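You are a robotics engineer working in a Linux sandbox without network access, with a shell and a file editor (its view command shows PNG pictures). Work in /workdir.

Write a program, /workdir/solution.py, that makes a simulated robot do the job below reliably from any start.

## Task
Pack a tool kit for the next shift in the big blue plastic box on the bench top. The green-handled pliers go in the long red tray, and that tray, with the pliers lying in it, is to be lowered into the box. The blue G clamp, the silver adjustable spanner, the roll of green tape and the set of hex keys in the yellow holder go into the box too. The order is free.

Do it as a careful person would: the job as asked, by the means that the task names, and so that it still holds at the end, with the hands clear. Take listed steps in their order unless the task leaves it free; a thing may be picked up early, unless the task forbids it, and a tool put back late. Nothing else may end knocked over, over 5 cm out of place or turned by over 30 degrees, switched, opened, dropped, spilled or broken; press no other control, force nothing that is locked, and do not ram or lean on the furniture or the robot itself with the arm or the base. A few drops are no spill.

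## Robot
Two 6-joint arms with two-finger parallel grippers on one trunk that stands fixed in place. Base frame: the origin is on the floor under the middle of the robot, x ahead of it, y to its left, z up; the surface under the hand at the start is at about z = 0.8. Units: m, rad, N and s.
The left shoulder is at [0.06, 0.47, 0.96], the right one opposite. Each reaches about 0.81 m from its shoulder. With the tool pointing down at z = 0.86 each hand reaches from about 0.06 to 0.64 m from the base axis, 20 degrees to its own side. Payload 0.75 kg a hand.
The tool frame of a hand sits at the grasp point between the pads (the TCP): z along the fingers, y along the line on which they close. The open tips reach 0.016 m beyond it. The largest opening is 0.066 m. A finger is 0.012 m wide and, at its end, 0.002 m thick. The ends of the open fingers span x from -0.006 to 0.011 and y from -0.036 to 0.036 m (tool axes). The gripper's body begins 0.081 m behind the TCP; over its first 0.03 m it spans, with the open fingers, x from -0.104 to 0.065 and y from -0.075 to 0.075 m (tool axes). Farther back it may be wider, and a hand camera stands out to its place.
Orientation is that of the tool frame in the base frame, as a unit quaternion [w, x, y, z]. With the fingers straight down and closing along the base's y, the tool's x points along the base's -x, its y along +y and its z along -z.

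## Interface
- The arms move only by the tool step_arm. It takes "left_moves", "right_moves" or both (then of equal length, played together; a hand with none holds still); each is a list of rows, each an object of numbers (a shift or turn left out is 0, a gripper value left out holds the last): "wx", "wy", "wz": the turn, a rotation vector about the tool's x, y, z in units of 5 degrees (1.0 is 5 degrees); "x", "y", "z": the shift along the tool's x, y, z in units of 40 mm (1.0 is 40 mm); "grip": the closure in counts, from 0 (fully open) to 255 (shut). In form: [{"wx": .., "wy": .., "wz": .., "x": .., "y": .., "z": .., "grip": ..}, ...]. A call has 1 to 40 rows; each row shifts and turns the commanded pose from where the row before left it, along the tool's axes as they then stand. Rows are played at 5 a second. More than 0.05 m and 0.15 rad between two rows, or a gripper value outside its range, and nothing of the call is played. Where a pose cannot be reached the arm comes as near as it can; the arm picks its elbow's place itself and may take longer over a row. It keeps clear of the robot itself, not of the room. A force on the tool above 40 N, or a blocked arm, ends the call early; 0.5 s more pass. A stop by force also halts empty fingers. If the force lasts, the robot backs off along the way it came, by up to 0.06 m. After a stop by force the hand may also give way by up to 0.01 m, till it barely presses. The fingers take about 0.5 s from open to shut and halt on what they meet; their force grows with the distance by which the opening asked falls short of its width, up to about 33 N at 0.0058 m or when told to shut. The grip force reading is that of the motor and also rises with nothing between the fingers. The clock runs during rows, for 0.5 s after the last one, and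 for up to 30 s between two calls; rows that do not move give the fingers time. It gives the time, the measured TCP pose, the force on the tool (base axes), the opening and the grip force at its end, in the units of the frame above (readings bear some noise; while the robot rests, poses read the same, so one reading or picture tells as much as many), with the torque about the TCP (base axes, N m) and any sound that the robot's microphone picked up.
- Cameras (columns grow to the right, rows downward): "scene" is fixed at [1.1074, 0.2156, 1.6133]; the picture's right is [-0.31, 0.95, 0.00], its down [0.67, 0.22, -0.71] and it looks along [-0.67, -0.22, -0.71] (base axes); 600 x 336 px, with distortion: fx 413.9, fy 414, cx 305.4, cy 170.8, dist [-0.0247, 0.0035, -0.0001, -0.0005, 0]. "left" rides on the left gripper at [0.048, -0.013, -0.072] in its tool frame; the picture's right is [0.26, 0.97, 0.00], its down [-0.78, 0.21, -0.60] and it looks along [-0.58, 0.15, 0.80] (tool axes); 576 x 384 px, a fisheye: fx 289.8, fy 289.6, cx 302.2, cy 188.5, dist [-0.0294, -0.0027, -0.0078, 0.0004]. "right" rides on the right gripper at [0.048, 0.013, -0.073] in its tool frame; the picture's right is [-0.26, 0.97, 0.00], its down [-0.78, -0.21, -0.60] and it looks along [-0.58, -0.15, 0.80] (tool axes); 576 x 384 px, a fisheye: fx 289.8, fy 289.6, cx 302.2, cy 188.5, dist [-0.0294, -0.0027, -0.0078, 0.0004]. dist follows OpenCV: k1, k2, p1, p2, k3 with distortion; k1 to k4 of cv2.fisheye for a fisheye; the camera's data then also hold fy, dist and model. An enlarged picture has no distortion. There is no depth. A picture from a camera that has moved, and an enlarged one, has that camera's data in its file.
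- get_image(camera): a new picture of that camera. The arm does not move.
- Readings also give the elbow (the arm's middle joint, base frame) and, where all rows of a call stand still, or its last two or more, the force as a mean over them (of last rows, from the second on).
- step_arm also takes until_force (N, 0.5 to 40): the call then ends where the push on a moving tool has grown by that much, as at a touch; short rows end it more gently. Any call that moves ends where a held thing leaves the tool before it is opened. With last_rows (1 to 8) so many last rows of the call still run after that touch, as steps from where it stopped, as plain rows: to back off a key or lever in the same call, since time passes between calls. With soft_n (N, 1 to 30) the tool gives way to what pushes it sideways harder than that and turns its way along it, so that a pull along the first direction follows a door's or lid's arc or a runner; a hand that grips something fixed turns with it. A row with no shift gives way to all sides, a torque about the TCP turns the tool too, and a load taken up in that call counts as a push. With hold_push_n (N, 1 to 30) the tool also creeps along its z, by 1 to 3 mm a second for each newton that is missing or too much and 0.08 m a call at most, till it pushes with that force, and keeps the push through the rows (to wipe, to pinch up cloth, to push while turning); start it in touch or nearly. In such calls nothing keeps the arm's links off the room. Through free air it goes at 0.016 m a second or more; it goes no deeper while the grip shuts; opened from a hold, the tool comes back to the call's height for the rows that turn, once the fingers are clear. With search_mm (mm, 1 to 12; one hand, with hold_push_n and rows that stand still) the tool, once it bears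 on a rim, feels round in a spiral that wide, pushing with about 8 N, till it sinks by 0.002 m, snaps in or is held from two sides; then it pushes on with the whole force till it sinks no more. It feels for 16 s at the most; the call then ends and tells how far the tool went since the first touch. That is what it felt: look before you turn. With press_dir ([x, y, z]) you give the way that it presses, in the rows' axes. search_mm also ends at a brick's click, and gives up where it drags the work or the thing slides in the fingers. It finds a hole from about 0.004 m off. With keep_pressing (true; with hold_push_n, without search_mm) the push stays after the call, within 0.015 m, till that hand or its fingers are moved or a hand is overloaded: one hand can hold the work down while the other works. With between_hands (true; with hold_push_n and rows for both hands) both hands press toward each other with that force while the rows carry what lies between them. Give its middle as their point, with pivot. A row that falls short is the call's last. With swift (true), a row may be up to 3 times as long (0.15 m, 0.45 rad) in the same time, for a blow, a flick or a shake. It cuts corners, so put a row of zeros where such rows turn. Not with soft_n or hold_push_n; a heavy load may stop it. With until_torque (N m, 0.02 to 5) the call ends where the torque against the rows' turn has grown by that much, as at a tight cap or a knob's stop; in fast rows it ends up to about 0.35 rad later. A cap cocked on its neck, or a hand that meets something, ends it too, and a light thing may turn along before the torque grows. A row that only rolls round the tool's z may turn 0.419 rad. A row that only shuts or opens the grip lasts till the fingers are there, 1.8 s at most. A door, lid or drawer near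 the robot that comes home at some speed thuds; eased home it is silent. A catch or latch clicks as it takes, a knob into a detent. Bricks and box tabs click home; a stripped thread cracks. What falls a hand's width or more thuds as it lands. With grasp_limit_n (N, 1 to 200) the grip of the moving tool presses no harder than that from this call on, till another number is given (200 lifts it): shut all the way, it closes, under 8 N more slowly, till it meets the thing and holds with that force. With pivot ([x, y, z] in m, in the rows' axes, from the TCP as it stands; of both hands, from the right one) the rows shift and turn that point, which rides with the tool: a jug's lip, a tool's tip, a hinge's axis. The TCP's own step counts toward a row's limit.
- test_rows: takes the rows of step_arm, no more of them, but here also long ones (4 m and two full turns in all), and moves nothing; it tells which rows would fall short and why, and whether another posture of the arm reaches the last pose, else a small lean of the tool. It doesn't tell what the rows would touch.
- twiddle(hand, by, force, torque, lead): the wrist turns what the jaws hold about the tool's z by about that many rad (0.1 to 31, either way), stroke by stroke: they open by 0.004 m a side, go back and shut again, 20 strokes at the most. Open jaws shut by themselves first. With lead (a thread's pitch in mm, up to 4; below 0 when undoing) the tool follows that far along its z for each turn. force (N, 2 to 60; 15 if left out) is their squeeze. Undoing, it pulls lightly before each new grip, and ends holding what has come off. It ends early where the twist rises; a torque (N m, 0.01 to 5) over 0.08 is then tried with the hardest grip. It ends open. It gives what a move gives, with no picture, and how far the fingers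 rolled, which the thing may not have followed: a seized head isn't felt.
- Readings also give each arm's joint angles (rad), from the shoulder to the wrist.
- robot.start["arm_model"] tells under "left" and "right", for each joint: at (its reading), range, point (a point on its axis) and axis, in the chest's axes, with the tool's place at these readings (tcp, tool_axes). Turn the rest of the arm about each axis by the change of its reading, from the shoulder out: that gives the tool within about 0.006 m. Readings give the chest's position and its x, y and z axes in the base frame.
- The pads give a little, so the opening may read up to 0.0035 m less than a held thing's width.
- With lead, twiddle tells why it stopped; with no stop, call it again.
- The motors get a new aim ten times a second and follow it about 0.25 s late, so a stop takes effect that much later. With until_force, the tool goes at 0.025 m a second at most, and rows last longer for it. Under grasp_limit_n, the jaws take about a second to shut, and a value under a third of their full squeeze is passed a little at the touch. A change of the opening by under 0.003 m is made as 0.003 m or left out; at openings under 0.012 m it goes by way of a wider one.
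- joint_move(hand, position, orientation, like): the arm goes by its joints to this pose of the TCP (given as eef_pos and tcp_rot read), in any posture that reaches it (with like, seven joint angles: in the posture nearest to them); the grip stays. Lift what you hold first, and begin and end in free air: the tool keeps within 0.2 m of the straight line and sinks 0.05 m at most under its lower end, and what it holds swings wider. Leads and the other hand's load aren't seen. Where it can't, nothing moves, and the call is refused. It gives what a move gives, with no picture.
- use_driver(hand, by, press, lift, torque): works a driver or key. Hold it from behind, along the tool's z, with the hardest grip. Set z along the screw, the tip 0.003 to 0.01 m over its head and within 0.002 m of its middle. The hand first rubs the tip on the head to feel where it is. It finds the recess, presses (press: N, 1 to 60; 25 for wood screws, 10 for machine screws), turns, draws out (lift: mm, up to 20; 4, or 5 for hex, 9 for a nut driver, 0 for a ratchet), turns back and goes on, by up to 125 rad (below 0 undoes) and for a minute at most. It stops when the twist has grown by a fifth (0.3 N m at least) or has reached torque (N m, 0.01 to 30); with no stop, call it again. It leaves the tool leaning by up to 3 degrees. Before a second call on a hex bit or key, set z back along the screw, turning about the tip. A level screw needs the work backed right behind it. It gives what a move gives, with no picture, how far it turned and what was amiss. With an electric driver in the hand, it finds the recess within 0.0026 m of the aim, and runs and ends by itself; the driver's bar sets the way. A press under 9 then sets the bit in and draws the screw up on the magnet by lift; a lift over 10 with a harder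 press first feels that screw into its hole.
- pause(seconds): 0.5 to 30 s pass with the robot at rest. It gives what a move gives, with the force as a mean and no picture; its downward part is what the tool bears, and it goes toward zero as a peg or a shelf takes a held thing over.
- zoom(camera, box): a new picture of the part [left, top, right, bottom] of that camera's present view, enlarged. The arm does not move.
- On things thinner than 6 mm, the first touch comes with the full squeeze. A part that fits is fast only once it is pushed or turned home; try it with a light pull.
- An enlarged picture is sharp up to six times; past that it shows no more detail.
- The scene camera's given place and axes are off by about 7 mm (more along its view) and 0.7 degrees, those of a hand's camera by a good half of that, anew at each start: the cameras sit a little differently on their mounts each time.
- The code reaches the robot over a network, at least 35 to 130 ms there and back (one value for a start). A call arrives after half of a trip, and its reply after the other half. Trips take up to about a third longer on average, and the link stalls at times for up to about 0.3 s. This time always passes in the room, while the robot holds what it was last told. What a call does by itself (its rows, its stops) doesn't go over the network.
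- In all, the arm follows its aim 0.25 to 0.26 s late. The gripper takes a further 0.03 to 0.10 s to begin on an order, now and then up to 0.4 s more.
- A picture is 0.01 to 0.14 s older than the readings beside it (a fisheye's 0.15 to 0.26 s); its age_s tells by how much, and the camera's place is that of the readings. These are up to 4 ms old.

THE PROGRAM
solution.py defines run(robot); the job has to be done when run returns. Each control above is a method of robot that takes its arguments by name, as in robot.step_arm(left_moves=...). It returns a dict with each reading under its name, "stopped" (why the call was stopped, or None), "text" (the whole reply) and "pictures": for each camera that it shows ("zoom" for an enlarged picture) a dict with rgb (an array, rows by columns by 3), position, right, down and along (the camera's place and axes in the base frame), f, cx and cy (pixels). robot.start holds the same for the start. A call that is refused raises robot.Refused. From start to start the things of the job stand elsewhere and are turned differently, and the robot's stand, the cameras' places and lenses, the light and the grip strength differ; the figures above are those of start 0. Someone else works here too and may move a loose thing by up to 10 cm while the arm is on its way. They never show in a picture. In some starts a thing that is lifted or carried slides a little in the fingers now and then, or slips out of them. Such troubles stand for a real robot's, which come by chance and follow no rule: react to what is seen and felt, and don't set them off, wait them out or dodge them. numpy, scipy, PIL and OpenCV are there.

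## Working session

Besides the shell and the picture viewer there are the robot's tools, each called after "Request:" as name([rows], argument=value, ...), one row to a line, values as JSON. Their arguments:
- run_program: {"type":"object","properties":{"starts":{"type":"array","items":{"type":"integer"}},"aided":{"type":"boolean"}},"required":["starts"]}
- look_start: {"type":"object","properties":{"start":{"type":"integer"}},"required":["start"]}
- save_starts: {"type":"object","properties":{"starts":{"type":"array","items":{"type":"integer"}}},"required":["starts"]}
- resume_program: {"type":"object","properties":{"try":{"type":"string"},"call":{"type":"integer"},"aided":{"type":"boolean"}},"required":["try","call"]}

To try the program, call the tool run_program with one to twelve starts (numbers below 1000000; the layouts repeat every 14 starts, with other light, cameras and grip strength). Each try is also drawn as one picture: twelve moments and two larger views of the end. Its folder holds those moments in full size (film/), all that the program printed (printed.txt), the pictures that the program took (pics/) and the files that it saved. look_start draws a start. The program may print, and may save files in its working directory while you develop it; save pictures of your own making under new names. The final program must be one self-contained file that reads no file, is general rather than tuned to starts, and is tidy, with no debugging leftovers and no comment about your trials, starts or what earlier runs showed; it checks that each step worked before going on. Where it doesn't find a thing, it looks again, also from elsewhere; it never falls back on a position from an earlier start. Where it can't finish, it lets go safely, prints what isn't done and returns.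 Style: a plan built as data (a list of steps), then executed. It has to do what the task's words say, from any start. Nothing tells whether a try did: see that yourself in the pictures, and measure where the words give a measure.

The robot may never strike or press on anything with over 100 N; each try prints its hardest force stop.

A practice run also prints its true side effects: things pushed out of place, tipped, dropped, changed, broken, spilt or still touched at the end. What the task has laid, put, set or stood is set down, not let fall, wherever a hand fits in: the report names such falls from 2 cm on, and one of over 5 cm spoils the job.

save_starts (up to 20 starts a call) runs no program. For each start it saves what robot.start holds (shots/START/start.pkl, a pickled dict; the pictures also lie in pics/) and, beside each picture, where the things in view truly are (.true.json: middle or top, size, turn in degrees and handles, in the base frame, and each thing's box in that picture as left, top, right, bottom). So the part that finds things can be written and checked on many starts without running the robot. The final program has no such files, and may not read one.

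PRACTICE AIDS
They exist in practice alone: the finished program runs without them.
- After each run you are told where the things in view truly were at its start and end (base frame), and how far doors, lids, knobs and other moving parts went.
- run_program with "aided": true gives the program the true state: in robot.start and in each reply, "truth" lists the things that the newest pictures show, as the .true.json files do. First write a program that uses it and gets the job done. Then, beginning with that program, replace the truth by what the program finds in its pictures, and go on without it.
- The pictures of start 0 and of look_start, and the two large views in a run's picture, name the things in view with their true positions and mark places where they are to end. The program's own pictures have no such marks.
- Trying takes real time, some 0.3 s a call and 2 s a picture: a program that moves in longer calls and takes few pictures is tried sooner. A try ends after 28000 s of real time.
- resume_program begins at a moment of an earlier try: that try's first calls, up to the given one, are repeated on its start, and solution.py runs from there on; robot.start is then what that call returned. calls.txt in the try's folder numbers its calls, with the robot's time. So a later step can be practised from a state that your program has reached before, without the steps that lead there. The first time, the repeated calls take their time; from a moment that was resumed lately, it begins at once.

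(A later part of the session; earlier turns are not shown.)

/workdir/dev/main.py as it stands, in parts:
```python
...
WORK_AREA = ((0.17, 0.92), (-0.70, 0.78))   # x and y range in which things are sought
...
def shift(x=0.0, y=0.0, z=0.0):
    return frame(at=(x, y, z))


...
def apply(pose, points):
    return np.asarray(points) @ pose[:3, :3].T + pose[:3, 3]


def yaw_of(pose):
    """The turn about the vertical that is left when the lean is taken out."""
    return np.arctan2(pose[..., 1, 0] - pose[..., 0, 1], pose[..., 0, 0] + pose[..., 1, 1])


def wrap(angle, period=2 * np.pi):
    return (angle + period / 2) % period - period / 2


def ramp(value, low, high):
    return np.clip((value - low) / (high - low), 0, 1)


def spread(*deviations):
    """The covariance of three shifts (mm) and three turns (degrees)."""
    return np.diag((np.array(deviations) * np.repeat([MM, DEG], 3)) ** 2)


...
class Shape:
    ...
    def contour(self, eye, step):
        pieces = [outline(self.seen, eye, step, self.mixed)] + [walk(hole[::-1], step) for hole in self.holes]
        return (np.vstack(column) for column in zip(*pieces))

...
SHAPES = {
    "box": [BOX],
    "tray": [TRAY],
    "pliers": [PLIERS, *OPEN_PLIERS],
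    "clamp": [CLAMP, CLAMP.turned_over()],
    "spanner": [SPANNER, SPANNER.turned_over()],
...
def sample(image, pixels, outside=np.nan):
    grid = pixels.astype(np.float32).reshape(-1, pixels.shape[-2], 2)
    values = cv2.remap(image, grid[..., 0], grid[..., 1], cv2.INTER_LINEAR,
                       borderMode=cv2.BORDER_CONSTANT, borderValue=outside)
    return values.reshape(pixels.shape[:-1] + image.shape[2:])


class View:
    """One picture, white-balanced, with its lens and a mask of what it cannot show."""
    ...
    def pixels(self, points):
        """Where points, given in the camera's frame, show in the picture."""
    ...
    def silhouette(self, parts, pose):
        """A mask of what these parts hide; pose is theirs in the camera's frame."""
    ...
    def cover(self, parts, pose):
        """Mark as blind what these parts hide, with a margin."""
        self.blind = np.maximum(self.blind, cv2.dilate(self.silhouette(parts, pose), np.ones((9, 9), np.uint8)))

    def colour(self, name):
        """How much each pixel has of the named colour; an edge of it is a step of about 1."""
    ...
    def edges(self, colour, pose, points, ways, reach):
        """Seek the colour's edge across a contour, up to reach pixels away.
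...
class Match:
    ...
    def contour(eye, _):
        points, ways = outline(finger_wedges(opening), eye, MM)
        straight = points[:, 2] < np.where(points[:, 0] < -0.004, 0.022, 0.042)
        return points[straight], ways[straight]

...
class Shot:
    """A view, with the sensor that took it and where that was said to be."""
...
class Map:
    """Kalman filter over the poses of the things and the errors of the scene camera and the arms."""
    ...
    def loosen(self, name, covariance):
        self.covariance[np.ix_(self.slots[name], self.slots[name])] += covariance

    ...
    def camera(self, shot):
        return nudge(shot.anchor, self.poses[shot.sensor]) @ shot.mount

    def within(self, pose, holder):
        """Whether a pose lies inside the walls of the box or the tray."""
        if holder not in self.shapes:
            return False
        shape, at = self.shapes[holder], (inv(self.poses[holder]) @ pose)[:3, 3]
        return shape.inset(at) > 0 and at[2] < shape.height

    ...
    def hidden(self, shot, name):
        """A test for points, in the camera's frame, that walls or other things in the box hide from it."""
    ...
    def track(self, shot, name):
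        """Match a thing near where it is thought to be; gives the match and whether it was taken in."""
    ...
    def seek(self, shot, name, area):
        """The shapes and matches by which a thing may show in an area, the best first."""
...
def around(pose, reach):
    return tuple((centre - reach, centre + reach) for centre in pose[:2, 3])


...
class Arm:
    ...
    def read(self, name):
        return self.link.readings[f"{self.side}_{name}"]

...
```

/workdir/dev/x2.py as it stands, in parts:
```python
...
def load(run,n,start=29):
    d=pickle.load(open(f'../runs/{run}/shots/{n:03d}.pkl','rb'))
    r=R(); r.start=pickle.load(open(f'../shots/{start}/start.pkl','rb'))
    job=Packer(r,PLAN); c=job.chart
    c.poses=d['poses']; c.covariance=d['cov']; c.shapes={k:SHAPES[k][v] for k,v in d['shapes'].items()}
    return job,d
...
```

```bash
cd /workdir/runs/029_start29; cat printed.txt | cut -c1-200; tail -5 calls.txt; grep "clamp" log.txt | awk '{t=substr($0,2,6)+0} t>820&&t<1000' | cut -c1-170 | head -60
```

```text
Trouble: the clamp slipped out of the fingers.
Trouble: the clamp is no longer where it was.
Trouble: the left arm was stopped: stopped in row 5 (left hand): the force on the tool passed its limit at 40 N (the readings are from after the stop); the commanded pose is now the measured one.
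Trouble: the clamp is no longer where it was.
Trouble: the clamp cannot be found.
Trouble: the clamp is no longer where it was.
Trouble: the clamp cannot be found.
Trouble: the clamp cannot be reached.
Trouble: the clamp cannot be reached.
Not done: the clamp into the box.
1037 1951.6 s step_arm
1038 1952.8 s pause
1039 1952.9 s get_image
1040 1956.7 s step_arm
1041 1956.9 s zoom
[ 826.9]   v102 scene track clamp 0.90/0.80 ok (397.0 -50.3 808.3 | 4.9 1.8 yaw 8.7) err [-2.   8.7 19.3] yaw -1.3
[ 832.6]   v103 right track clamp 0.60/0.78 FAIL (396.9 -50.2 808.3 | 4.9 1.8 yaw 8.7) err [-2.1  8.8 19.3] yaw -1.3
[ 832.6] FIND clamp cpu 130
[ 836.1]   v104 right track clamp 0.55/0.78 FAIL (396.9 -50.2 808.3 | 4.9 1.8 yaw 8.7) err [-2.1  8.8 19.3] yaw -1.3
[ 836.1]   v104 right seek clamp ['0.60/0.75@[451. -41.]', '0.60/0.75@[451. -41.]', '0.59/0.77@[452. -41.]']
[ 841.5]   v105 right track clamp 0.36/0.66 FAIL (397.0 -50.3 808.3 | 4.9 1.8 yaw 8.7) err [-2.   8.7 19.3] yaw -1.3
[ 841.5]   v105 right seek clamp ['0.55/0.72@[404. -42.]', '0.55/0.71@[404. -41.]', '0.51/0.71@[455. -32.]']
[ 848.3]   v106 right track clamp 0.58/0.76 FAIL (397.1 -50.3 808.4 | 4.8 1.8 yaw 8.7) err [-1.9  8.7 19.4] yaw -1.3
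[ 848.3]   v106 right seek clamp ['0.57/0.77@[400. -49.]', '0.57/0.77@[401. -49.]', '0.56/0.77@[453. -42.]']
[ 854.2]   v107 scene seek clamp ['0.83/0.78@[397. -51.]', '0.83/0.78@[397. -51.]', '0.83/0.78@[397. -51.]']
[ 854.2]   v107 adopt clamp (397.4 -50.9 806.5 | 0.0 0.1 yaw 8.4) err [-1.6  8.1 17.5] yaw -1.6
[ 861.6]   v108 right track clamp 0.48/0.75 FAIL (397.4 -50.9 806.5 | 0.0 0.1 yaw 8.4) err [-1.6  8.1 17.5] yaw -1.6
[ 861.6]   v108 right seek clamp ['0.58/0.75@[459. -36.]', '0.56/0.75@[408. -43.]', '0.66/0.43@[457. 203.]']
[ 866.9]   v109 right track clamp 0.46/0.65 FAIL (397.4 -50.9 806.5 | 0.0 0.1 yaw 8.4) err [-1.6  8.1 17.5] yaw -1.6
[ 866.9]   v109 right seek clamp ['0.72/0.47@[457. 206.]', '0.52/0.69@[453. -31.]', '0.51/0.67@[453. -31.]']
[ 873.7]   v110 right track clamp 0.64/0.77 FAIL (397.4 -50.9 806.5 | 0.0 0.1 yaw 8.4) err [-1.6  8.1 17.5] yaw -1.6
[ 873.7]   v110 right seek clamp ['0.68/0.77@[399. -51.]', '0.66/0.77@[451. -42.]', '0.66/0.77@[451. -42.]']
[ 879.6]   v111 scene seek clamp ['0.89/0.28@[399. -53.]', '0.89/0.28@[399. -53.]', '0.86/0.27@[399. -70.]']
[ 879.6]   v112 scene seek clamp ['0.88/0.78@[397. -51.]', '0.88/0.78@[397. -51.]', '0.86/0.78@[397. -51.]']
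[ 879.6]   v112 adopt clamp (448.9 -42.9 806.4 | -0.0 -0.1 yaw -170.8) err [49.9 16.1 17.4] yaw 179.2
[ 892.4]   v113 right track clamp 0.28/0.75 FAIL (448.9 -42.9 806.4 | -0.0 -0.1 yaw -170.8) err [49.9 16.1 17.4] yaw 179.2
[ 892.4]   v113 right seek clamp ['0.61/0.74@[402. -46.]', '0.59/0.74@[402. -46.]', '0.59/0.74@[402. -46.]']
[ 898.4]   v114 right track clamp 0.47/0.66 FAIL (449.0 -42.9 806.4 | -0.0 -0.1 yaw -170.8) err [50.  16.1 17.4] yaw 179.2
[ 898.4]   v114 right seek clamp ['0.53/0.68@[450. -31.]', '0.48/0.65@[450. -31.]', '0.44/0.68@[400. -42.]']
[ 904.4]   v115 right track clamp 0.49/0.77 FAIL (448.9 -42.9 806.4 | -0.0 -0.1 yaw -170.8) err [49.9 16.1 17.4] yaw 179.2
[ 904.4]   v115 right seek clamp ['0.69/0.77@[459. -41.]', '0.68/0.75@[408. -49.]', '0.55/0.75@[398. -46.]']
[ 911.4]   v116 left seek clamp ['0.43/1.00@[760. 478.]', '0.43/1.00@[759. 478.]', '0.39/1.00@[720. 528.]']
[ 915.9]   v117 right seek clamp ['0.08/0.49@[334. -47.]']
[ 921.4]   v118 right seek clamp ['0.96/0.52@[724. 602.]']
[ 921.4]   v118 adopt clamp (740.3 627.5 800.0 | 0.0 0.0 yaw 17.4) err [341.3 686.5  11. ] yaw 7.4
[ 931.5]   v119 left track clamp 0.05/1.00 FAIL (740.3 627.5 800.0 | 0.0 0.0 yaw 17.4) err [341.3 686.5  11. ] yaw 7.4
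[ 931.5]   v119 left seek clamp ['0.47/0.82@[729. 544.]', '0.47/0.83@[729. 544.]', '0.45/0.82@[779. 545.]']
[ 936.3]   v120 left track clamp 0.00/0.57 FAIL (740.3 627.5 800.0 | 0.0 0.0 yaw 17.4) err [341.3 686.5  11. ] yaw 7.4
[ 936.3]   v120 left seek clamp ['0.36/0.51@[728. 492.]', '0.26/0.60@[758. 453.]', '0.25/0.60@[758. 453.]']
[ 941.9]   v121 left track clamp 0.39/1.00 FAIL (740.3 627.5 800.0 | 0.0 0.0 yaw 17.4) err [341.3 686.5  11. ] yaw 7.4
[ 941.9]   v121 left seek clamp ['0.35/1.00@[734. 539.]', '0.34/1.00@[733. 539.]', '0.29/1.00@[742. 488.]']
[ 952.1]   v122 right seek clamp ['1.00/0.21@[669.  36.]', '1.00/0.21@[670.  81.]', '1.00/0.20@[669.  79.]']
[ 952.1]   v122 adopt clamp (666.3 31.3 800.0 | 0.0 -0.0 yaw 90.0) err [267.3  90.3  11. ] yaw 80.0
[ 964.8]   v123 left seek clamp ['0.20/0.84@[523. 163.]', '0.12/0.56@[467. 199.]', '0.10/0.78@[485. 165.]']
[ 969.2]   v124 left seek clamp ['0.79/0.54@[455. -56.]', '0.53/0.44@[ 477. -118.]', '0.43/0.45@[ 442. -134.]']
[ 969.2]   v124 adopt clamp (447.5 -39.6 806.2 | -0.1 -0.1 yaw -168.8) err [48.5 19.4 17.2] yaw -178.8
[ 969.2] CHOSE clamp 0 (72.0 -72.0 5.0 | 0.0 0.0 yaw -90.0) L 579
[ 969.2] PICK clamp left cost 11.14 hand (-36.0 1.0 18.5 | 0.0 -38.0 yaw 90.0) armerr [ 1.9 -6.   0.9] [-1.4  0.4 -3.4]
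[ 976.3]   v125 scene track clamp 0.76/0.79 ok (448.2 -42.3 806.0 | -0.1 -0.2 yaw -170.0) err [49.2 16.7 17. ] yaw -180.0
[ 977.9]   v126 left track clamp 0.85/0.29 ok (448.5 -41.5 806.0 | -0.2 -0.2 yaw -168.9) err [49.5 17.5 17. ] yaw -178.9
[ 989.4]   v127 left track clamp 0.78/0.73 FAIL (448.4 -41.4 805.9 | -0.2 -0.2 yaw -168.8) err [49.4 17.6 16.9] yaw -178.8
[ 989.4]   v127 left seek clamp ['0.48/0.71@[408. -80.]', '0.42/0.82@[455. -55.]', '0.37/0.80@[454. -59.]']
[ 989.4] TROUBLE the clamp is no longer where it was
[ 995.5] FIND clamp cpu 176
```

View /workdir/runs/029_start29/film.png

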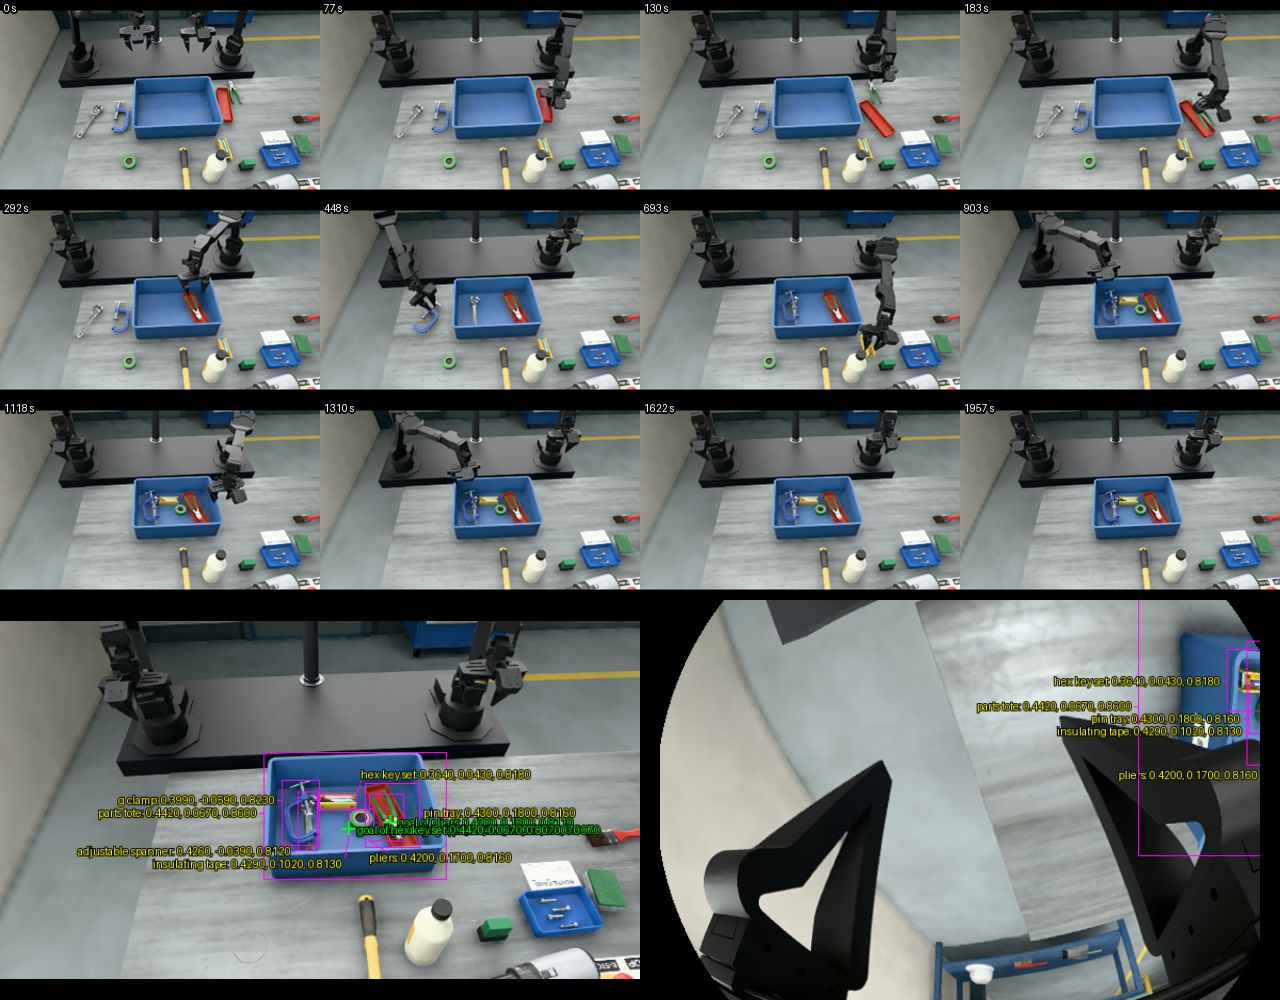

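```bash
cd /workdir/dev; cat > b0.py <<'X'
"""Index of saved shots in which a thing lies where the map says (by truth) and is well in view."""
import pickle,glob,sys
from main import *
def shot_of(d):
    c=Map(); c.poses=dict(d['poses']); c.covariance=d['cov'].copy(); c.shapes={k:SHAPES[k][v] for k,v in d['shapes'].items()}
    v=View(d['pic'],d['white']); v.blind=np.unpackbits(d['blind'])[:v.blind.size].reshape(v.blind.shape).astype(np.float32)
    return c,Shot(v,d['sensor'],d['anchor'],d['mount'])
if __name__=='__main__':
    out=[]
    for f in sorted(glob.glob('../runs/0[12]*/shots/*.pkl')):
        if int(f.split('/')[2][:3])<int(sys.argv[1]): continue
        try: d=pickle.load(open(f,'rb'))
        except Exception: continue
        if not {'clamp','spanner'}&d['shapes'].keys(): continue
        c,s=shot_of(d)
        for n in ('clamp','spanner'):
            t=d['truth'].get(n)
            if n not in c.shapes or not t: continue
            P=c.poses[n]
            if norm(P[:2,3]-t['centre'][:2])>.016 or abs(wrap(yaw_of(P)-np.radians(t['yaw'])))>.12: continue
            pose=inv(c.camera(s))@P; pts,_=c.shapes[n].contour(inv(pose)[:3,3],.004)
            inc=apply(pose,pts); vis=sample(s.view.blind,s.view.pixels(inc))<.5
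            h=c.hidden(s,n)
            if h: vis&=~h(inc)
            if vis.mean()>.3: out.append((f,n,s.sensor,bool(c.within(P,'box')),float(vis.mean()),float(norm(pose[:3,3]))))
    pickle.dump(out,open('index.pkl','wb'))
    import collections
    print(collections.Counter((n,s=='scene',b) for _,n,s,b,_,_ in out))
X
ls ../runs | cut -c1-3 | uniq -c | tr '\n' ' '; time python b0.py 15
```

```text
      1 002       4 003       1 004       1 006       3 007       1 008       2 009       2 010       2 011       3 012       2 013       2 014       2 015       2 016       4 017       6 018       6 019       8 020       8 021       1 022       1 023       1 024       1 025       1 026       8 027       1 028      10 029 Counter({('clamp', True, False): 417, ('spanner', True, True): 387, ('clamp', False, False): 378, ('spanner', False, False): 375, ('spanner', True, False): 338, ('spanner', False, True): 337, ('clamp', True, True): 283, ('clamp', False, True): 223})
real	3m9.184s
user	2m48.037s
sys	0m17.670s
```

```bash
cd /workdir/dev; cat > b1.py <<'X'
import pickle,collections
from b0 import *
np.set_printoptions(suppress=True,precision=2,linewidth=200)
idx=[r for r in pickle.load(open('index.pkl','rb')) if r[1]=='clamp' and r[3] and r[4]>.5]
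seen=collections.Counter(); rows=[]; tiles=[]
for f,n,sensor,_,vis,dist in idx:
    key=(f.split('/')[2],sensor); seen[key]+=1
    if seen[key]!=1: continue
    d=pickle.load(open(f,'rb')); c,s=shot_of(d); v=s.view
    m,t=c.track(s,'clamp')
    sil=v.silhouette(c.shapes['clamp'].seen,m.pose); k=max(1,int(.003*v.f/dist))
    inner=cv2.erode(sil,np.ones((2*k+1,)*2))>0
    ring=(cv2.dilate(sil,np.ones((8*k+1,)*2))>0)&~(cv2.dilate(sil,np.ones((2*k+1,)*2))>0)
    ok=v.blind<.5; r,g,b=cv2.split(v.rgb); h=(b-g)/(abs(b-r)+1); blue=(b-r)/(v.rgb.max(2)+15)>.15
    if (inner&ok&blue).sum()<10: continue
    rows.append((m.support,key,np.percentile(h[inner&ok&blue],[25,50,75]),np.percentile(h[ring&ok&blue],[25,50,75]),v.white/v.white.mean(),np.median(v.rgb[inner&ok],0),np.median(v.rgb[ring&ok],0)))
    ys,xs=np.nonzero(sil); cx,cy=int(xs.mean()),int(ys.mean()); R=int(.1*v.f/dist)
    crop=lambda im:cv2.resize(cv2.getRectSubPix(im,(2*R,2*R),(cx,cy)),(190,190))
    tiles.append((m.support,np.vstack([crop(np.clip(v.rgb[...,::-1],0,255).astype(np.uint8)),cv2.cvtColor(crop((v.colour('violet')*127).astype(np.uint8)),cv2.COLOR_GRAY2BGR)])))
rows.sort(key=lambda r:r[0])
for r in rows[:16]+rows[-4:]: print('%.2f'%r[0],r[1][0][:11]+r[1][0][-1],r[1][1][0],*r[2:5],r[5].round(),r[6].round())
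print(len(rows),np.percentile([r[0] for r in rows],[5,10,25,50,75]))
for j in (2,3): print(np.percentile([r[j][1] for r in rows],[0,5,25,50,75,95,100]))
tiles.sort(key=lambda t:t[0])
cv2.imwrite('t.png',np.vstack([np.hstack([t[1] for t in tiles[:8]]),np.hstack([t[1] for t in tiles[8:16]])]))
X
python b1.py
```

```text
0.43 029_start355 r [0.68 0.74 0.77] [0.6  0.61 0.63] [0.87 1.04 1.09] [ 96. 117. 177.] [ 81. 105. 149.]
0.54 029_start299 r [0.68 0.7  0.72] [0.58 0.59 0.61] [0.97 1.03 1.  ] [ 75. 102. 170.] [ 80. 106. 144.]
0.64 019_start11 r [0.67 0.71 0.74] [0.53 0.57 0.6 ] [0.97 1.02 1.01] [ 53.  75. 132.] [44. 57. 86.]
0.66 021_start177 r [0.7  0.74 0.76] [0.59 0.6  0.62] [0.97 1.01 1.03] [ 97. 119. 182.] [ 80. 109. 152.]
0.67 021_start155 r [0.7  0.73 0.75] [0.53 0.62 0.65] [1.01 1.   0.99] [ 75. 101. 169.] [ 73.  88. 128.]
0.71 029_start477 l [0.73 0.76 0.78] [0.61 0.63 0.65] [1.02 1.02 0.97] [ 99. 121. 190.] [ 78.  98. 135.]
0.72 027_start322 l [0.73 0.76 0.79] [0.59 0.6  0.61] [0.96 1.01 1.02] [ 88. 119. 163.] [ 92. 103. 129.]
0.73 027_start277 l [0.7  0.73 0.75] [0.54 0.57 0.59] [0.95 1.02 1.03] [ 72.  87. 131.] [ 52.  73. 103.]
0.75 020_start122 l [0.66 0.72 0.76] [0.58 0.6  0.61] [1.02 1.02 0.96] [ 73.  96. 158.] [ 77. 105. 148.]
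0.75 029_start299 s [0.64 0.67 0.69] [0.53 0.56 0.59] [0.96 1.03 1.01] [ 48.  75. 131.] [38. 62. 94.]
0.77 029_start477 r [0.69 0.72 0.75] [0.56 0.6  0.61] [1.03 1.01 0.96] [ 57.  77. 132.] [ 63.  84. 120.]
0.78 020_start99 r [0.71 0.74 0.75] [0.57 0.59 0.62] [1.   1.01 0.99] [ 93. 117. 186.] [ 64.  96. 140.]
0.79 021_start244 r [0.69 0.72 0.74] [0.56 0.59 0.62] [1.02 1.04 0.95] [ 51.  71. 123.] [ 57.  76. 107.]
0.80 020_start111 r [0.7  0.73 0.75] [0.54 0.57 0.6 ] [1.   1.01 1.  ] [ 79. 100. 161.] [ 54.  85. 127.]
0.81 017_start44 l [0.71 0.74 0.76] [0.61 0.62 0.64] [1.02 1.02 0.96] [104. 124. 183.] [ 98. 119. 156.]
0.81 020_start00 l [0.63 0.7  0.75] [0.55 0.58 0.6 ] [0.97 1.03 1.  ] [ 71.  96. 155.] [ 86. 112. 127.]
1.00 020_start99 s [0.64 0.7  0.72] [0.51 0.56 0.58] [1.   1.02 0.98] [ 73.  98. 159.] [ 46.  74. 111.]
1.00 021_start199 s [0.68 0.71 0.73] [0.53 0.55 0.57] [1.05 1.02 0.93] [ 41.  60. 109.] [19. 40. 66.]
1.00 027_start399 s [0.52 0.7  0.73] [0.5  0.55 0.6 ] [1.02 1.03 0.95] [ 69.  95. 159.] [ 36.  70. 111.]
1.00 029_start477 s [0.63 0.72 0.76] [0.56 0.59 0.6 ] [1.01 1.02 0.97] [ 78.  99. 157.] [ 58.  93. 137.]
88 [0.68 0.75 0.85 0.92 0.96]
[0.67 0.68 0.7  0.72 0.73 0.75 0.76]
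[0.52 0.54 0.55 0.58 0.6  0.62 0.63]
```

View /workdir/dev/t.png

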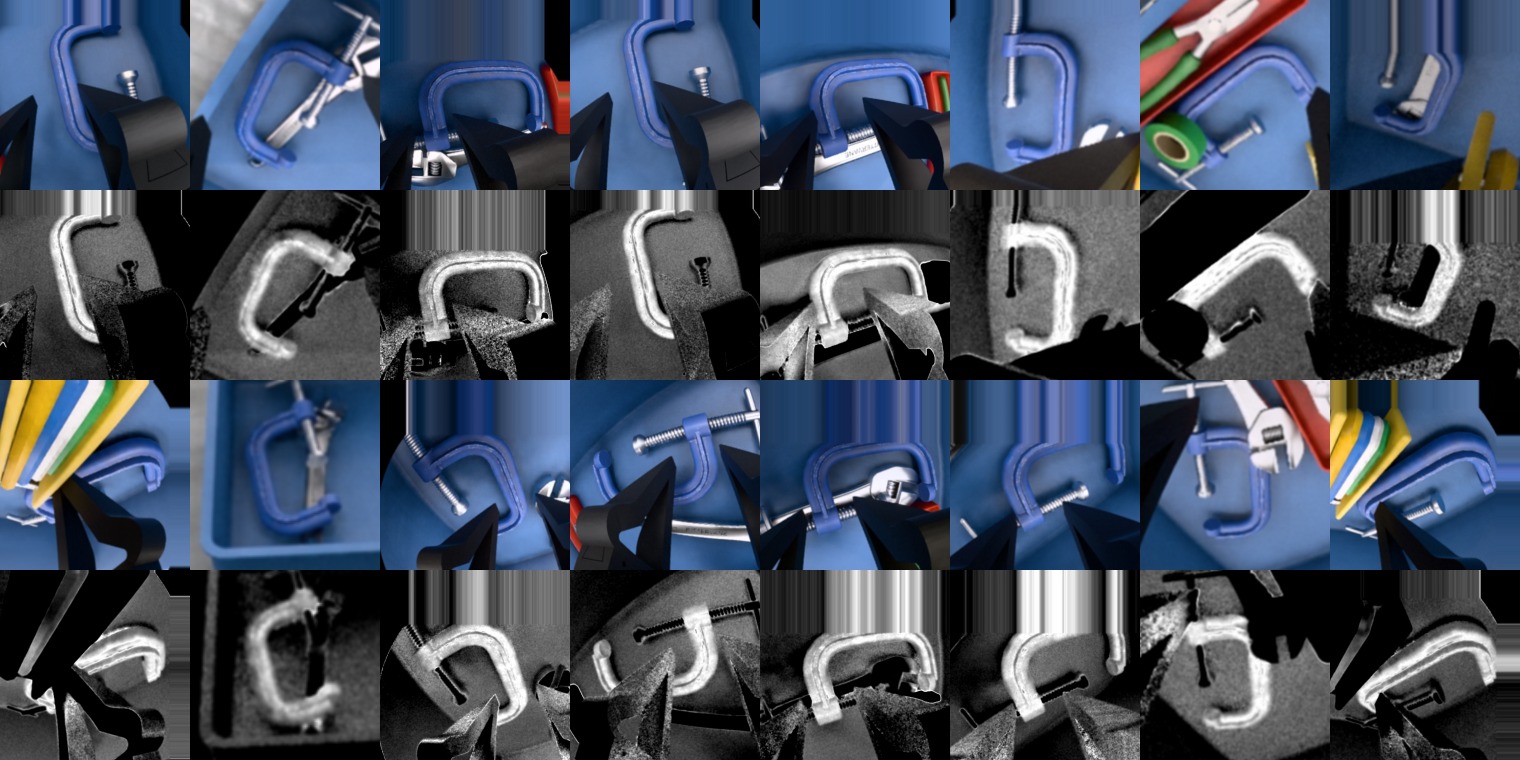

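```bash
cd /workdir/dev; cat > b2.py <<'X'
"""b2.py thing inbox(0/1) sensor(hand/scene) step: support statistics and the worst cases"""
import pickle,collections,sys
from b0 import *
np.set_printoptions(suppress=True,precision=2,linewidth=200)
name,inbox,kind,step=sys.argv[1],sys.argv[2]=='1',sys.argv[3],int(sys.argv[4])
idx=[r for r in pickle.load(open('index.pkl','rb')) if r[1]==name and r[3]==inbox and (r[2]=='scene')==(kind=='scene') and r[4]>.45][::step]
rows=[]
for f,n,sensor,_,vis,dist in idx:
    d=pickle.load(open(f,'rb')); c,s=shot_of(d); v=s.view; shape=c.shapes[name]
    z0=c.poses[sensor][2,3]
    m,t=c.track(s,name)
    eye=inv(m.pose)[:3,3]; pts,ways=shape.contour(eye,max(1.5*MM,3*norm(eye)/v.f))
    dd,found,inv_,_=v.edges(shape.colour,m.pose,pts,ways,3); h=c.hidden(s,name)
    if h: inv_&=~h(apply(m.pose,pts))
    slack=max(1.5,1.2*MM*v.f/norm(eye))
    uv=v.pixels(apply(m.pose,pts)); cx,cy=(uv[inv_].min(0)+uv[inv_].max(0))/2 if inv_.any() else (200,200); R=int(np.ptp(uv[inv_],axis=0).max()/2+8) if inv_.any() else 100
    im=cv2.resize(cv2.getRectSubPix(np.ascontiguousarray(d['pic']['rgb'][...,::-1]),(2*R,2*R),(cx,cy)),(380,380),interpolation=cv2.INTER_CUBIC)
    for u,a,b,e in zip(uv,found,inv_,dd):
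        if b: cv2.circle(im,tuple(((u-[cx,cy]+R)*190/R).astype(int).tolist()),1,(0,0,255) if not a else (0,255,255) if abs(e)>slack else (0,255,0),-1)
    cv2.putText(im,'%s %s %.2f %d'%(f.split('/')[2],f[-7:-4],m.support,t),(3,14),0,.5,(255,255,255),1)
    rows.append((m.support,t,(found&inv_).sum()/max(1,inv_.sum()),im,f.split('/')[2]))
print(name,inbox,kind,len(rows),'support',np.percentile([r[0] for r in rows],[2,5,10,25,50]),'found',np.percentile([r[2] for r in rows],[2,5,10,25,50]),'taken %.2f'%np.mean([r[1] for r in rows]))
rows.sort(key=lambda r:r[0]); seen=collections.Counter(); ims=[]
for r in rows:
    seen[r[4]]+=1
    if seen[r[4]]<=1: ims.append(r[3])
cv2.imwrite(sys.argv[5] if len(sys.argv)>5 else 't.png',np.vstack([np.hstack(ims[:4]),np.hstack(ims[4:8])]))
X
python b2.py clamp 1 hand 1 t0.png & python b2.py spanner 0 hand 2 t1.png; wait
```

```text
clamp True hand 151 support [0.41 0.46 0.53 0.72 0.89] found [0.79 0.81 0.85 0.88 0.94] taken 0.75
spanner False hand 165 support [0.48 0.56 0.65 0.76 0.84] found [0.68 0.72 0.78 0.86 0.94] taken 0.82
```

View /workdir/dev/t0.png

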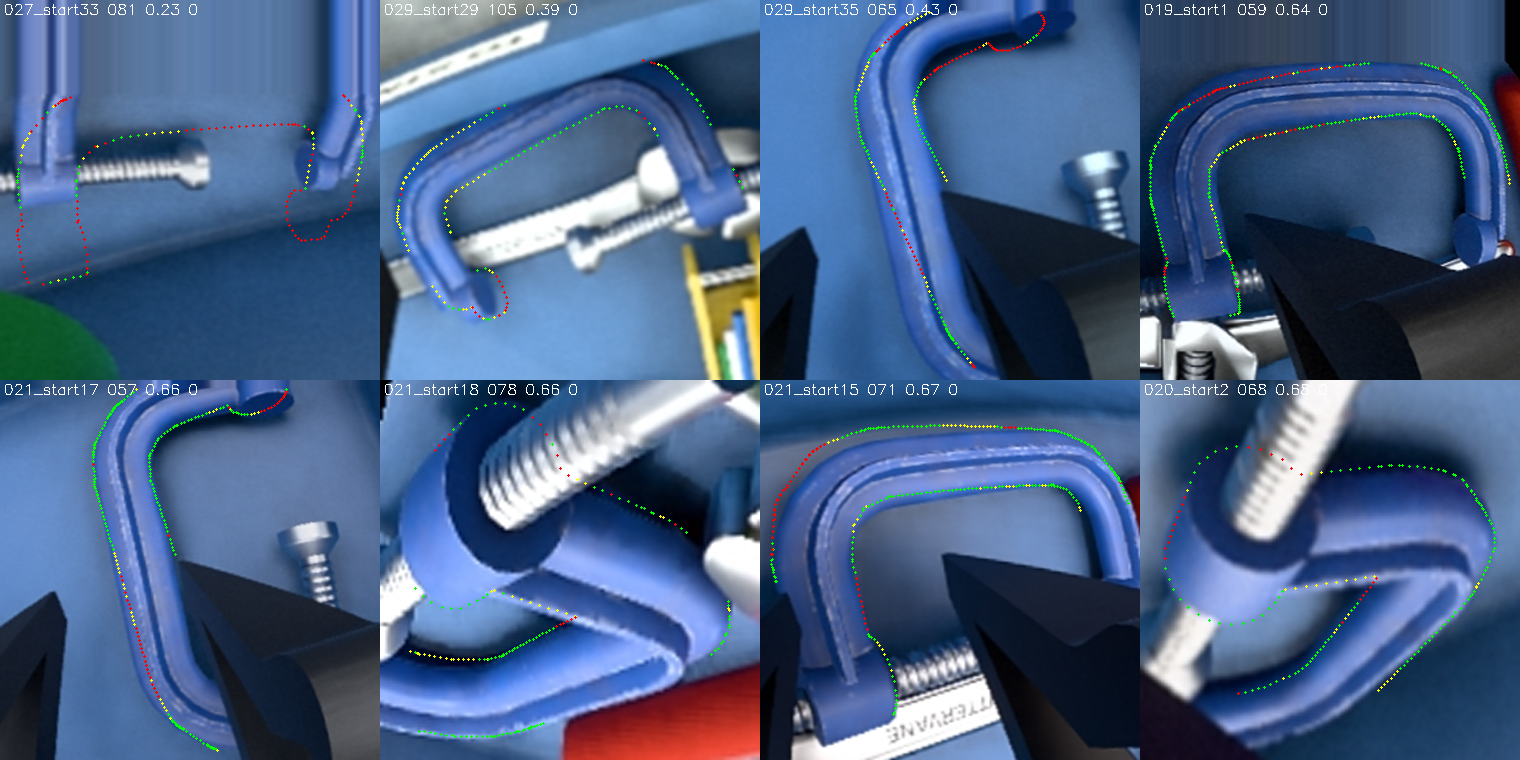

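View /workdir/dev/t1.png

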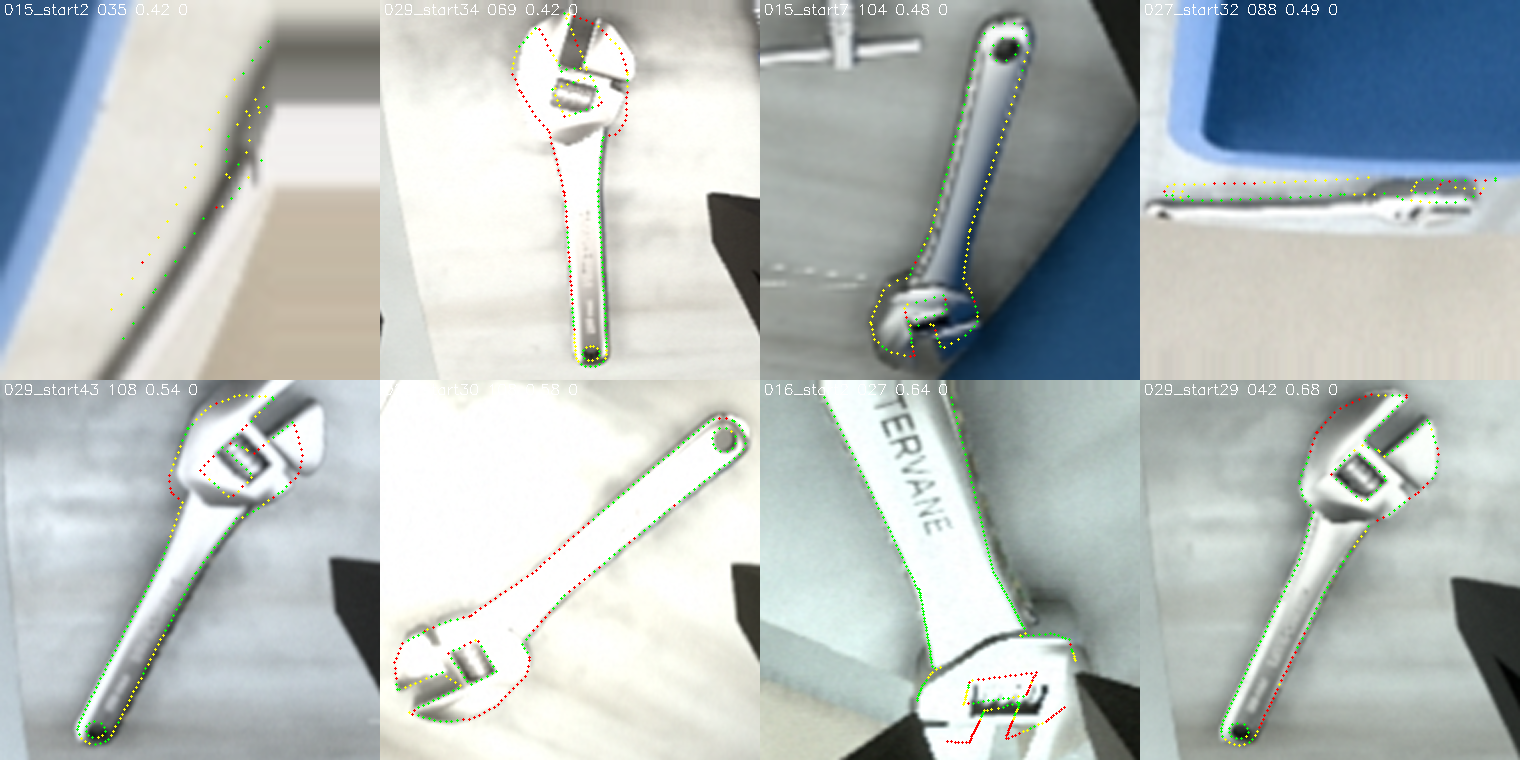

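```bash
cd /workdir/dev; cat > b3.py <<'X'
"""Cache a compact benchmark: per thing a list of shot dicts."""
import pickle,collections
from b0 import *
idx=pickle.load(open('index.pkl','rb'))
for name in ('clamp','spanner'):
    seen=collections.Counter(); out=[]
    for f,n,sensor,inbox,vis,dist in idx:
        if n!=name or vis<.45 or (sensor!='scene' and dist>.33): continue
        key=(f.split('/')[2],sensor=='scene',inbox); seen[key]+=1
        if seen[key] in ((2,) if sensor=='scene' else (1,2,4)): out.append((f,sensor,inbox,dist))
    print(name,collections.Counter((s=='scene',b) for _,s,b,_ in out)); pickle.dump(out,open(f'bench_{name}.pkl','wb'))
X
python b3.py
cat > b4.py <<'X'
"""b4.py thing [seek]: track (and seek) statistics on the benchmark; variants by env V"""
import pickle,collections,sys,os
import main as M
from b0 import *
np.set_printoptions(suppress=True,precision=2,linewidth=200)
name=sys.argv[1]; seek=len(sys.argv)>2
if os.environ.get('V'): exec(open('variants.py').read())
rows=collections.defaultdict(list)
for k,(f,sensor,inbox,dist) in enumerate(pickle.load(open(f'bench_{name}.pkl','rb'))):
    if seek and k%int(sys.argv[2]): continue
    d=pickle.load(open(f,'rb')); c,s=shot_of(d); c.shapes[name]=SHAPES[name][0]
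    P=c.poses[name]; row=[]
    if seek:
        found=c.seek(s,name,around(P,.12))
        good=lambda sh,m:sh is SHAPES[name][0] and norm((c.camera(s)@m.pose)[:2,3]-P[:2,3])<.03 and abs(wrap(yaw_of(c.camera(s)@m.pose)-yaw_of(P)))<.3
        row=[max([m.score for sh,m in found if good(sh,m)],default=0),bool(found) and good(*found[0])]
        c2,s2=shot_of(d); s2.view.cover([apply(shift(),p) for p in SHAPES[name][0].parts],inv(c.camera(s))@P)
        fs=c2.seek(s2,name,WORK_AREA); row+=[fs[0][1].score if fs else 0]
    c.loosen(name,spread(4,4,0,0,0,3)); z=c.poses[sensor][2,3]
    m,t=c.track(s,name)
    rows[(sensor=='scene',inbox)].append([m.support,t,1000*abs(c.poses[sensor][2,3]-z)]+row+[k])
for key,r in sorted(rows.items()):
    r=np.array(r,float); pc=lambda j,p=(2,5,10,25,50):np.percentile(r[:,j],p)
    print('scene' if key[0] else 'hand ','box  ' if key[1] else 'bench',len(r),'sup',pc(0),'taken %.2f'%r[:,1].mean(),'dz',pc(2,(50,90,99)).round(1),*(['| seek',pc(3,(5,10,25,50)),'first %.2f'%r[:,4].mean(),'false',pc(5,(50,90,100))] if seek else []))
pickle.dump(dict(rows),open(f'b4_{name}.pkl','wb'))
X
time (python b4.py clamp > a.txt & python b4.py spanner > b.txt; wait); cat a.txt b.txt
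```

```text
clamp Counter({(False, False): 126, (False, True): 70, (True, False): 45, (True, True): 38})
spanner Counter({(False, False): 111, (False, True): 85, (True, False): 42, (True, True): 42})
hand  bench 126 sup [0.93 0.93 0.94 0.96 0.98] taken 1.00 dz [1.  4.4 7.5]
hand  box   70 sup [0.35 0.5  0.65 0.79 0.9 ] taken 0.81 dz [0.9 4.  6.9]
scene bench 45 sup [0.94 0.95 0.96 0.97 0.98] taken 1.00 dz [0.1 0.2 0.3]
scene box   38 sup [0.6  0.75 0.82 0.88 0.95] taken 0.95 dz [0.  0.1 0.1]
hand  bench 111 sup [0.64 0.69 0.75 0.79 0.84] taken 0.93 dz [0.8 1.8 3.7]
hand  box   85 sup [0.62 0.66 0.71 0.77 0.83] taken 0.92 dz [1.5 3.5 7.3]
scene bench 42 sup [0.65 0.67 0.69 0.74 0.8 ] taken 0.88 dz [0.  0.2 0.3]
scene box   42 sup [0.59 0.66 0.69 0.72 0.79] taken 0.81 dz [0.  0.1 0.3]
real	0m30.900s
user	0m52.780s
sys	0m1.775s
```

```bash
cd /workdir/dev; cat > variants.py <<'X'
V=dict(kv.split('=') for kv in os.environ['V'].split(','))
G=lambda k,d:float(V.get(k,d))
_colour=View.colour
def colour(self,name):
    if name not in self.maps:
        r,g,b=cv2.split(self.rgb); high=self.rgb.max(2); scale=high+15
        if name=='violet' and 'hue' in V:
            k=G('blur',0)
            if k: r,g,b=cv2.split(cv2.GaussianBlur(self.rgb,(0,0),k))
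            self.maps[name]=(ramp((b-r)/scale,.1,.36)*G('gain',2)*ramp((b-g)/(abs(b-r)+G('eps',1)),G('lo',.52),G('hi',.76))).astype(np.float32)
        if name=='steel' and 'tone' in V:
            low=self.rgb.min(2)
            self.maps[name]=(2*np.log(low+15)+G('tone',0)*ramp(low,G('t0',170),255)**2).astype(np.float32)
    return _colour(self,name)
View.colour=colour
def edges(self, colour, pose, points, ways, reach):
    at = self.pixels(apply(pose, points))
    moves = np.stack([self.pixels(apply(pose, points + axis * 1e-5)) - at for axis in np.eye(3)], 1) / 1e-5
    along = np.einsum("ni,nij->nj", ways, moves)
    out = along[:, ::-1] * [-1, 1] / (norm(along, axis=1, keepdims=True) + 1e-12)
    span = 2 if reach < 8 else 3
    if colour=='violet': span+=int(G('span',0))
    steps = np.arange(-reach - span, reach + span + 1)
    line = at[:, None] + out[:, None] * steps[:, None]
    values = sample(self.colour(colour), line)
    values[~(sample(self.blind, line) < 0.5)] = np.nan
    count = 2 * reach + 1
    fall = sum(values[:, span - k:][:, :count] - values[:, span + k:][:, :count] for k in range(1, span + 1)) / span
    in_view = np.isfinite(fall[:, reach])
    fall, steps = np.nan_to_num(fall), steps[span:-span]
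    if colour == "steel":
        fall = np.maximum(fall, -G('neg',0.6) * fall)
    best = np.argmax(np.minimum(fall, G('cap',1.2)) * (1 - 0.5 * (steps / (reach + 1)) ** 2), 1)
    found = in_view & (fall[np.arange(len(at)), best] > G('thr',0.3))
    fine = steps[best, None] + np.arange(-3, 3.1, 0.5)
    rgb = sample(self.rgb, at[:, None] + out[:, None] * fine[..., None], 0)
    contrast = rgb[:, 1:2] - rgb[:, -2:-1]
    if colour == "steel":
        contrast = rgb[:, 4:5] - rgb[:, -5:-4]
    elif colour != "black":
        contrast -= contrast.mean(2, keepdims=True)
    slope = ((rgb[:, :-2] - rgb[:, 2:]) * contrast).sum(2)
    if colour=='violet' and 'own' in V:
        v=sample(self.colour(colour), at[:, None] + out[:, None] * fine[..., None], 0); slope=v[:,:-2]-v[:,2:]
    slope = np.maximum(slope - G('cut',0.6) * slope.max(1, keepdims=True), 0) + 1e-9
    distance = (slope * fine[:, 1:-1]).sum(1) / slope.sum(1)
    if 'near' in V and colour in('violet','steel'): distance*=1  # placeholder
    return distance, found, in_view, np.einsum("nij,nj->ni", moves, out)
View.edges=edges
X
r(){ echo "== $2"; V=$2 python b4.py $1 $3; }
(r clamp own=1; r clamp own=1,hue=1,lo=.6,hi=.72,gain=1.5; r clamp hue=1,lo=.6,hi=.72,gain=1.5; r clamp own=1,hue=1,lo=.58,hi=.72,gain=1.5,blur=.8 ) > a.txt &
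(r spanner tone=1; r spanner thr=.2; r spanner tone=.6,t0=150,thr=.25;  r spanner tone=1,neg=1) > b.txt; wait; cat a.txt b.txt
```

```text
== own=1
hand  bench 126 sup [0.84 0.85 0.87 0.91 0.94] taken 1.00 dz [ 2.9  6.7 10.6]
hand  box   70 sup [0.31 0.43 0.56 0.7  0.83] taken 0.74 dz [1.  4.4 8.4]
scene bench 45 sup [0.78 0.85 0.87 0.91 0.94] taken 1.00 dz [0.2 0.4 0.5]
scene box   38 sup [0.62 0.72 0.77 0.82 0.89] taken 0.95 dz [0.  0.1 0.1]
== own=1,hue=1,lo=.6,hi=.72,gain=1.5
hand  bench 126 sup [0.68 0.75 0.82 0.88 0.93] taken 0.98 dz [ 2.7  6.7 10.5]
hand  box   70 sup [0.33 0.44 0.55 0.67 0.74] taken 0.59 dz [ 0.8  5.6 12.4]
scene bench 45 sup [0.69 0.7  0.72 0.77 0.83] taken 0.96 dz [0.1 0.3 0.5]
scene box   38 sup [0.42 0.51 0.56 0.67 0.73] taken 0.71 dz [0.  0.1 0.1]
== hue=1,lo=.6,hi=.72,gain=1.5
hand  bench 126 sup [0.9  0.92 0.93 0.95 0.97] taken 1.00 dz [1.1 4.5 8. ]
hand  box   70 sup [0.36 0.47 0.59 0.72 0.85] taken 0.74 dz [0.8 4.1 8.8]
scene bench 45 sup [0.92 0.93 0.93 0.95 0.97] taken 1.00 dz [0.1 0.2 0.3]
scene box   38 sup [0.57 0.68 0.73 0.84 0.9 ] taken 0.92 dz [0.  0.1 0.1]
== own=1,hue=1,lo=.58,hi=.72,gain=1.5,blur=.8
hand  bench 126 sup [0.76 0.81 0.84 0.87 0.91] taken 0.99 dz [ 2.9  6.9 10.9]
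hand  box   70 sup [0.33 0.52 0.59 0.7  0.79] taken 0.70 dz [ 1.1  5.8 10.1]
scene bench 45 sup [0.7  0.75 0.77 0.8  0.85] taken 0.98 dz [0.1 0.4 0.6]
scene box   38 sup [0.48 0.51 0.7  0.77 0.81] taken 0.89 dz [0.  0.1 0.1]
== tone=1
hand  bench 111 sup [0.71 0.74 0.77 0.82 0.86] taken 0.98 dz [0.9 1.9 3.4]
hand  box   85 sup [0.62 0.66 0.7  0.76 0.82] taken 0.86 dz [1.4 3.9 8.5]
scene bench 42 sup [0.66 0.68 0.69 0.75 0.81] taken 0.88 dz [0.  0.2 0.3]
scene box   42 sup [0.6  0.65 0.69 0.72 0.79] taken 0.81 dz [0.  0.1 0.3]
== thr=.2
hand  bench 111 sup [0.73 0.76 0.79 0.83 0.87] taken 0.98 dz [0.9 1.9 4.2]
hand  box   85 sup [0.63 0.69 0.71 0.79 0.83] taken 0.93 dz [1.8 4.4 9.1]
scene bench 42 sup [0.71 0.72 0.74 0.79 0.83] taken 0.98 dz [0.  0.2 0.3]
scene box   42 sup [0.6  0.68 0.69 0.73 0.8 ] taken 0.86 dz [0.  0.1 0.3]
== tone=.6,t0=150,thr=.25
hand  bench 111 sup [0.72 0.77 0.79 0.83 0.87] taken 0.98 dz [0.9 1.9 3.5]
hand  box   85 sup [0.63 0.66 0.71 0.78 0.83] taken 0.93 dz [1.7 4.2 9.4]
scene bench 42 sup [0.7  0.71 0.72 0.78 0.81] taken 0.98 dz [0.  0.2 0.3]
scene box   42 sup [0.6  0.66 0.69 0.72 0.79] taken 0.86 dz [0.  0.1 0.3]
== tone=1,neg=1
hand  bench 111 sup [0.72 0.75 0.79 0.81 0.85] taken 0.98 dz [0.9 2.1 3.7]
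hand  box   85 sup [0.6  0.65 0.68 0.79 0.83] taken 0.88 dz [1.6 4.6 9.2]
scene bench 42 sup [0.71 0.72 0.73 0.8  0.82] taken 1.00 dz [0.  0.2 0.3]
scene box   42 sup [0.67 0.68 0.71 0.73 0.81] taken 0.90 dz [0.  0.1 0.3]
```

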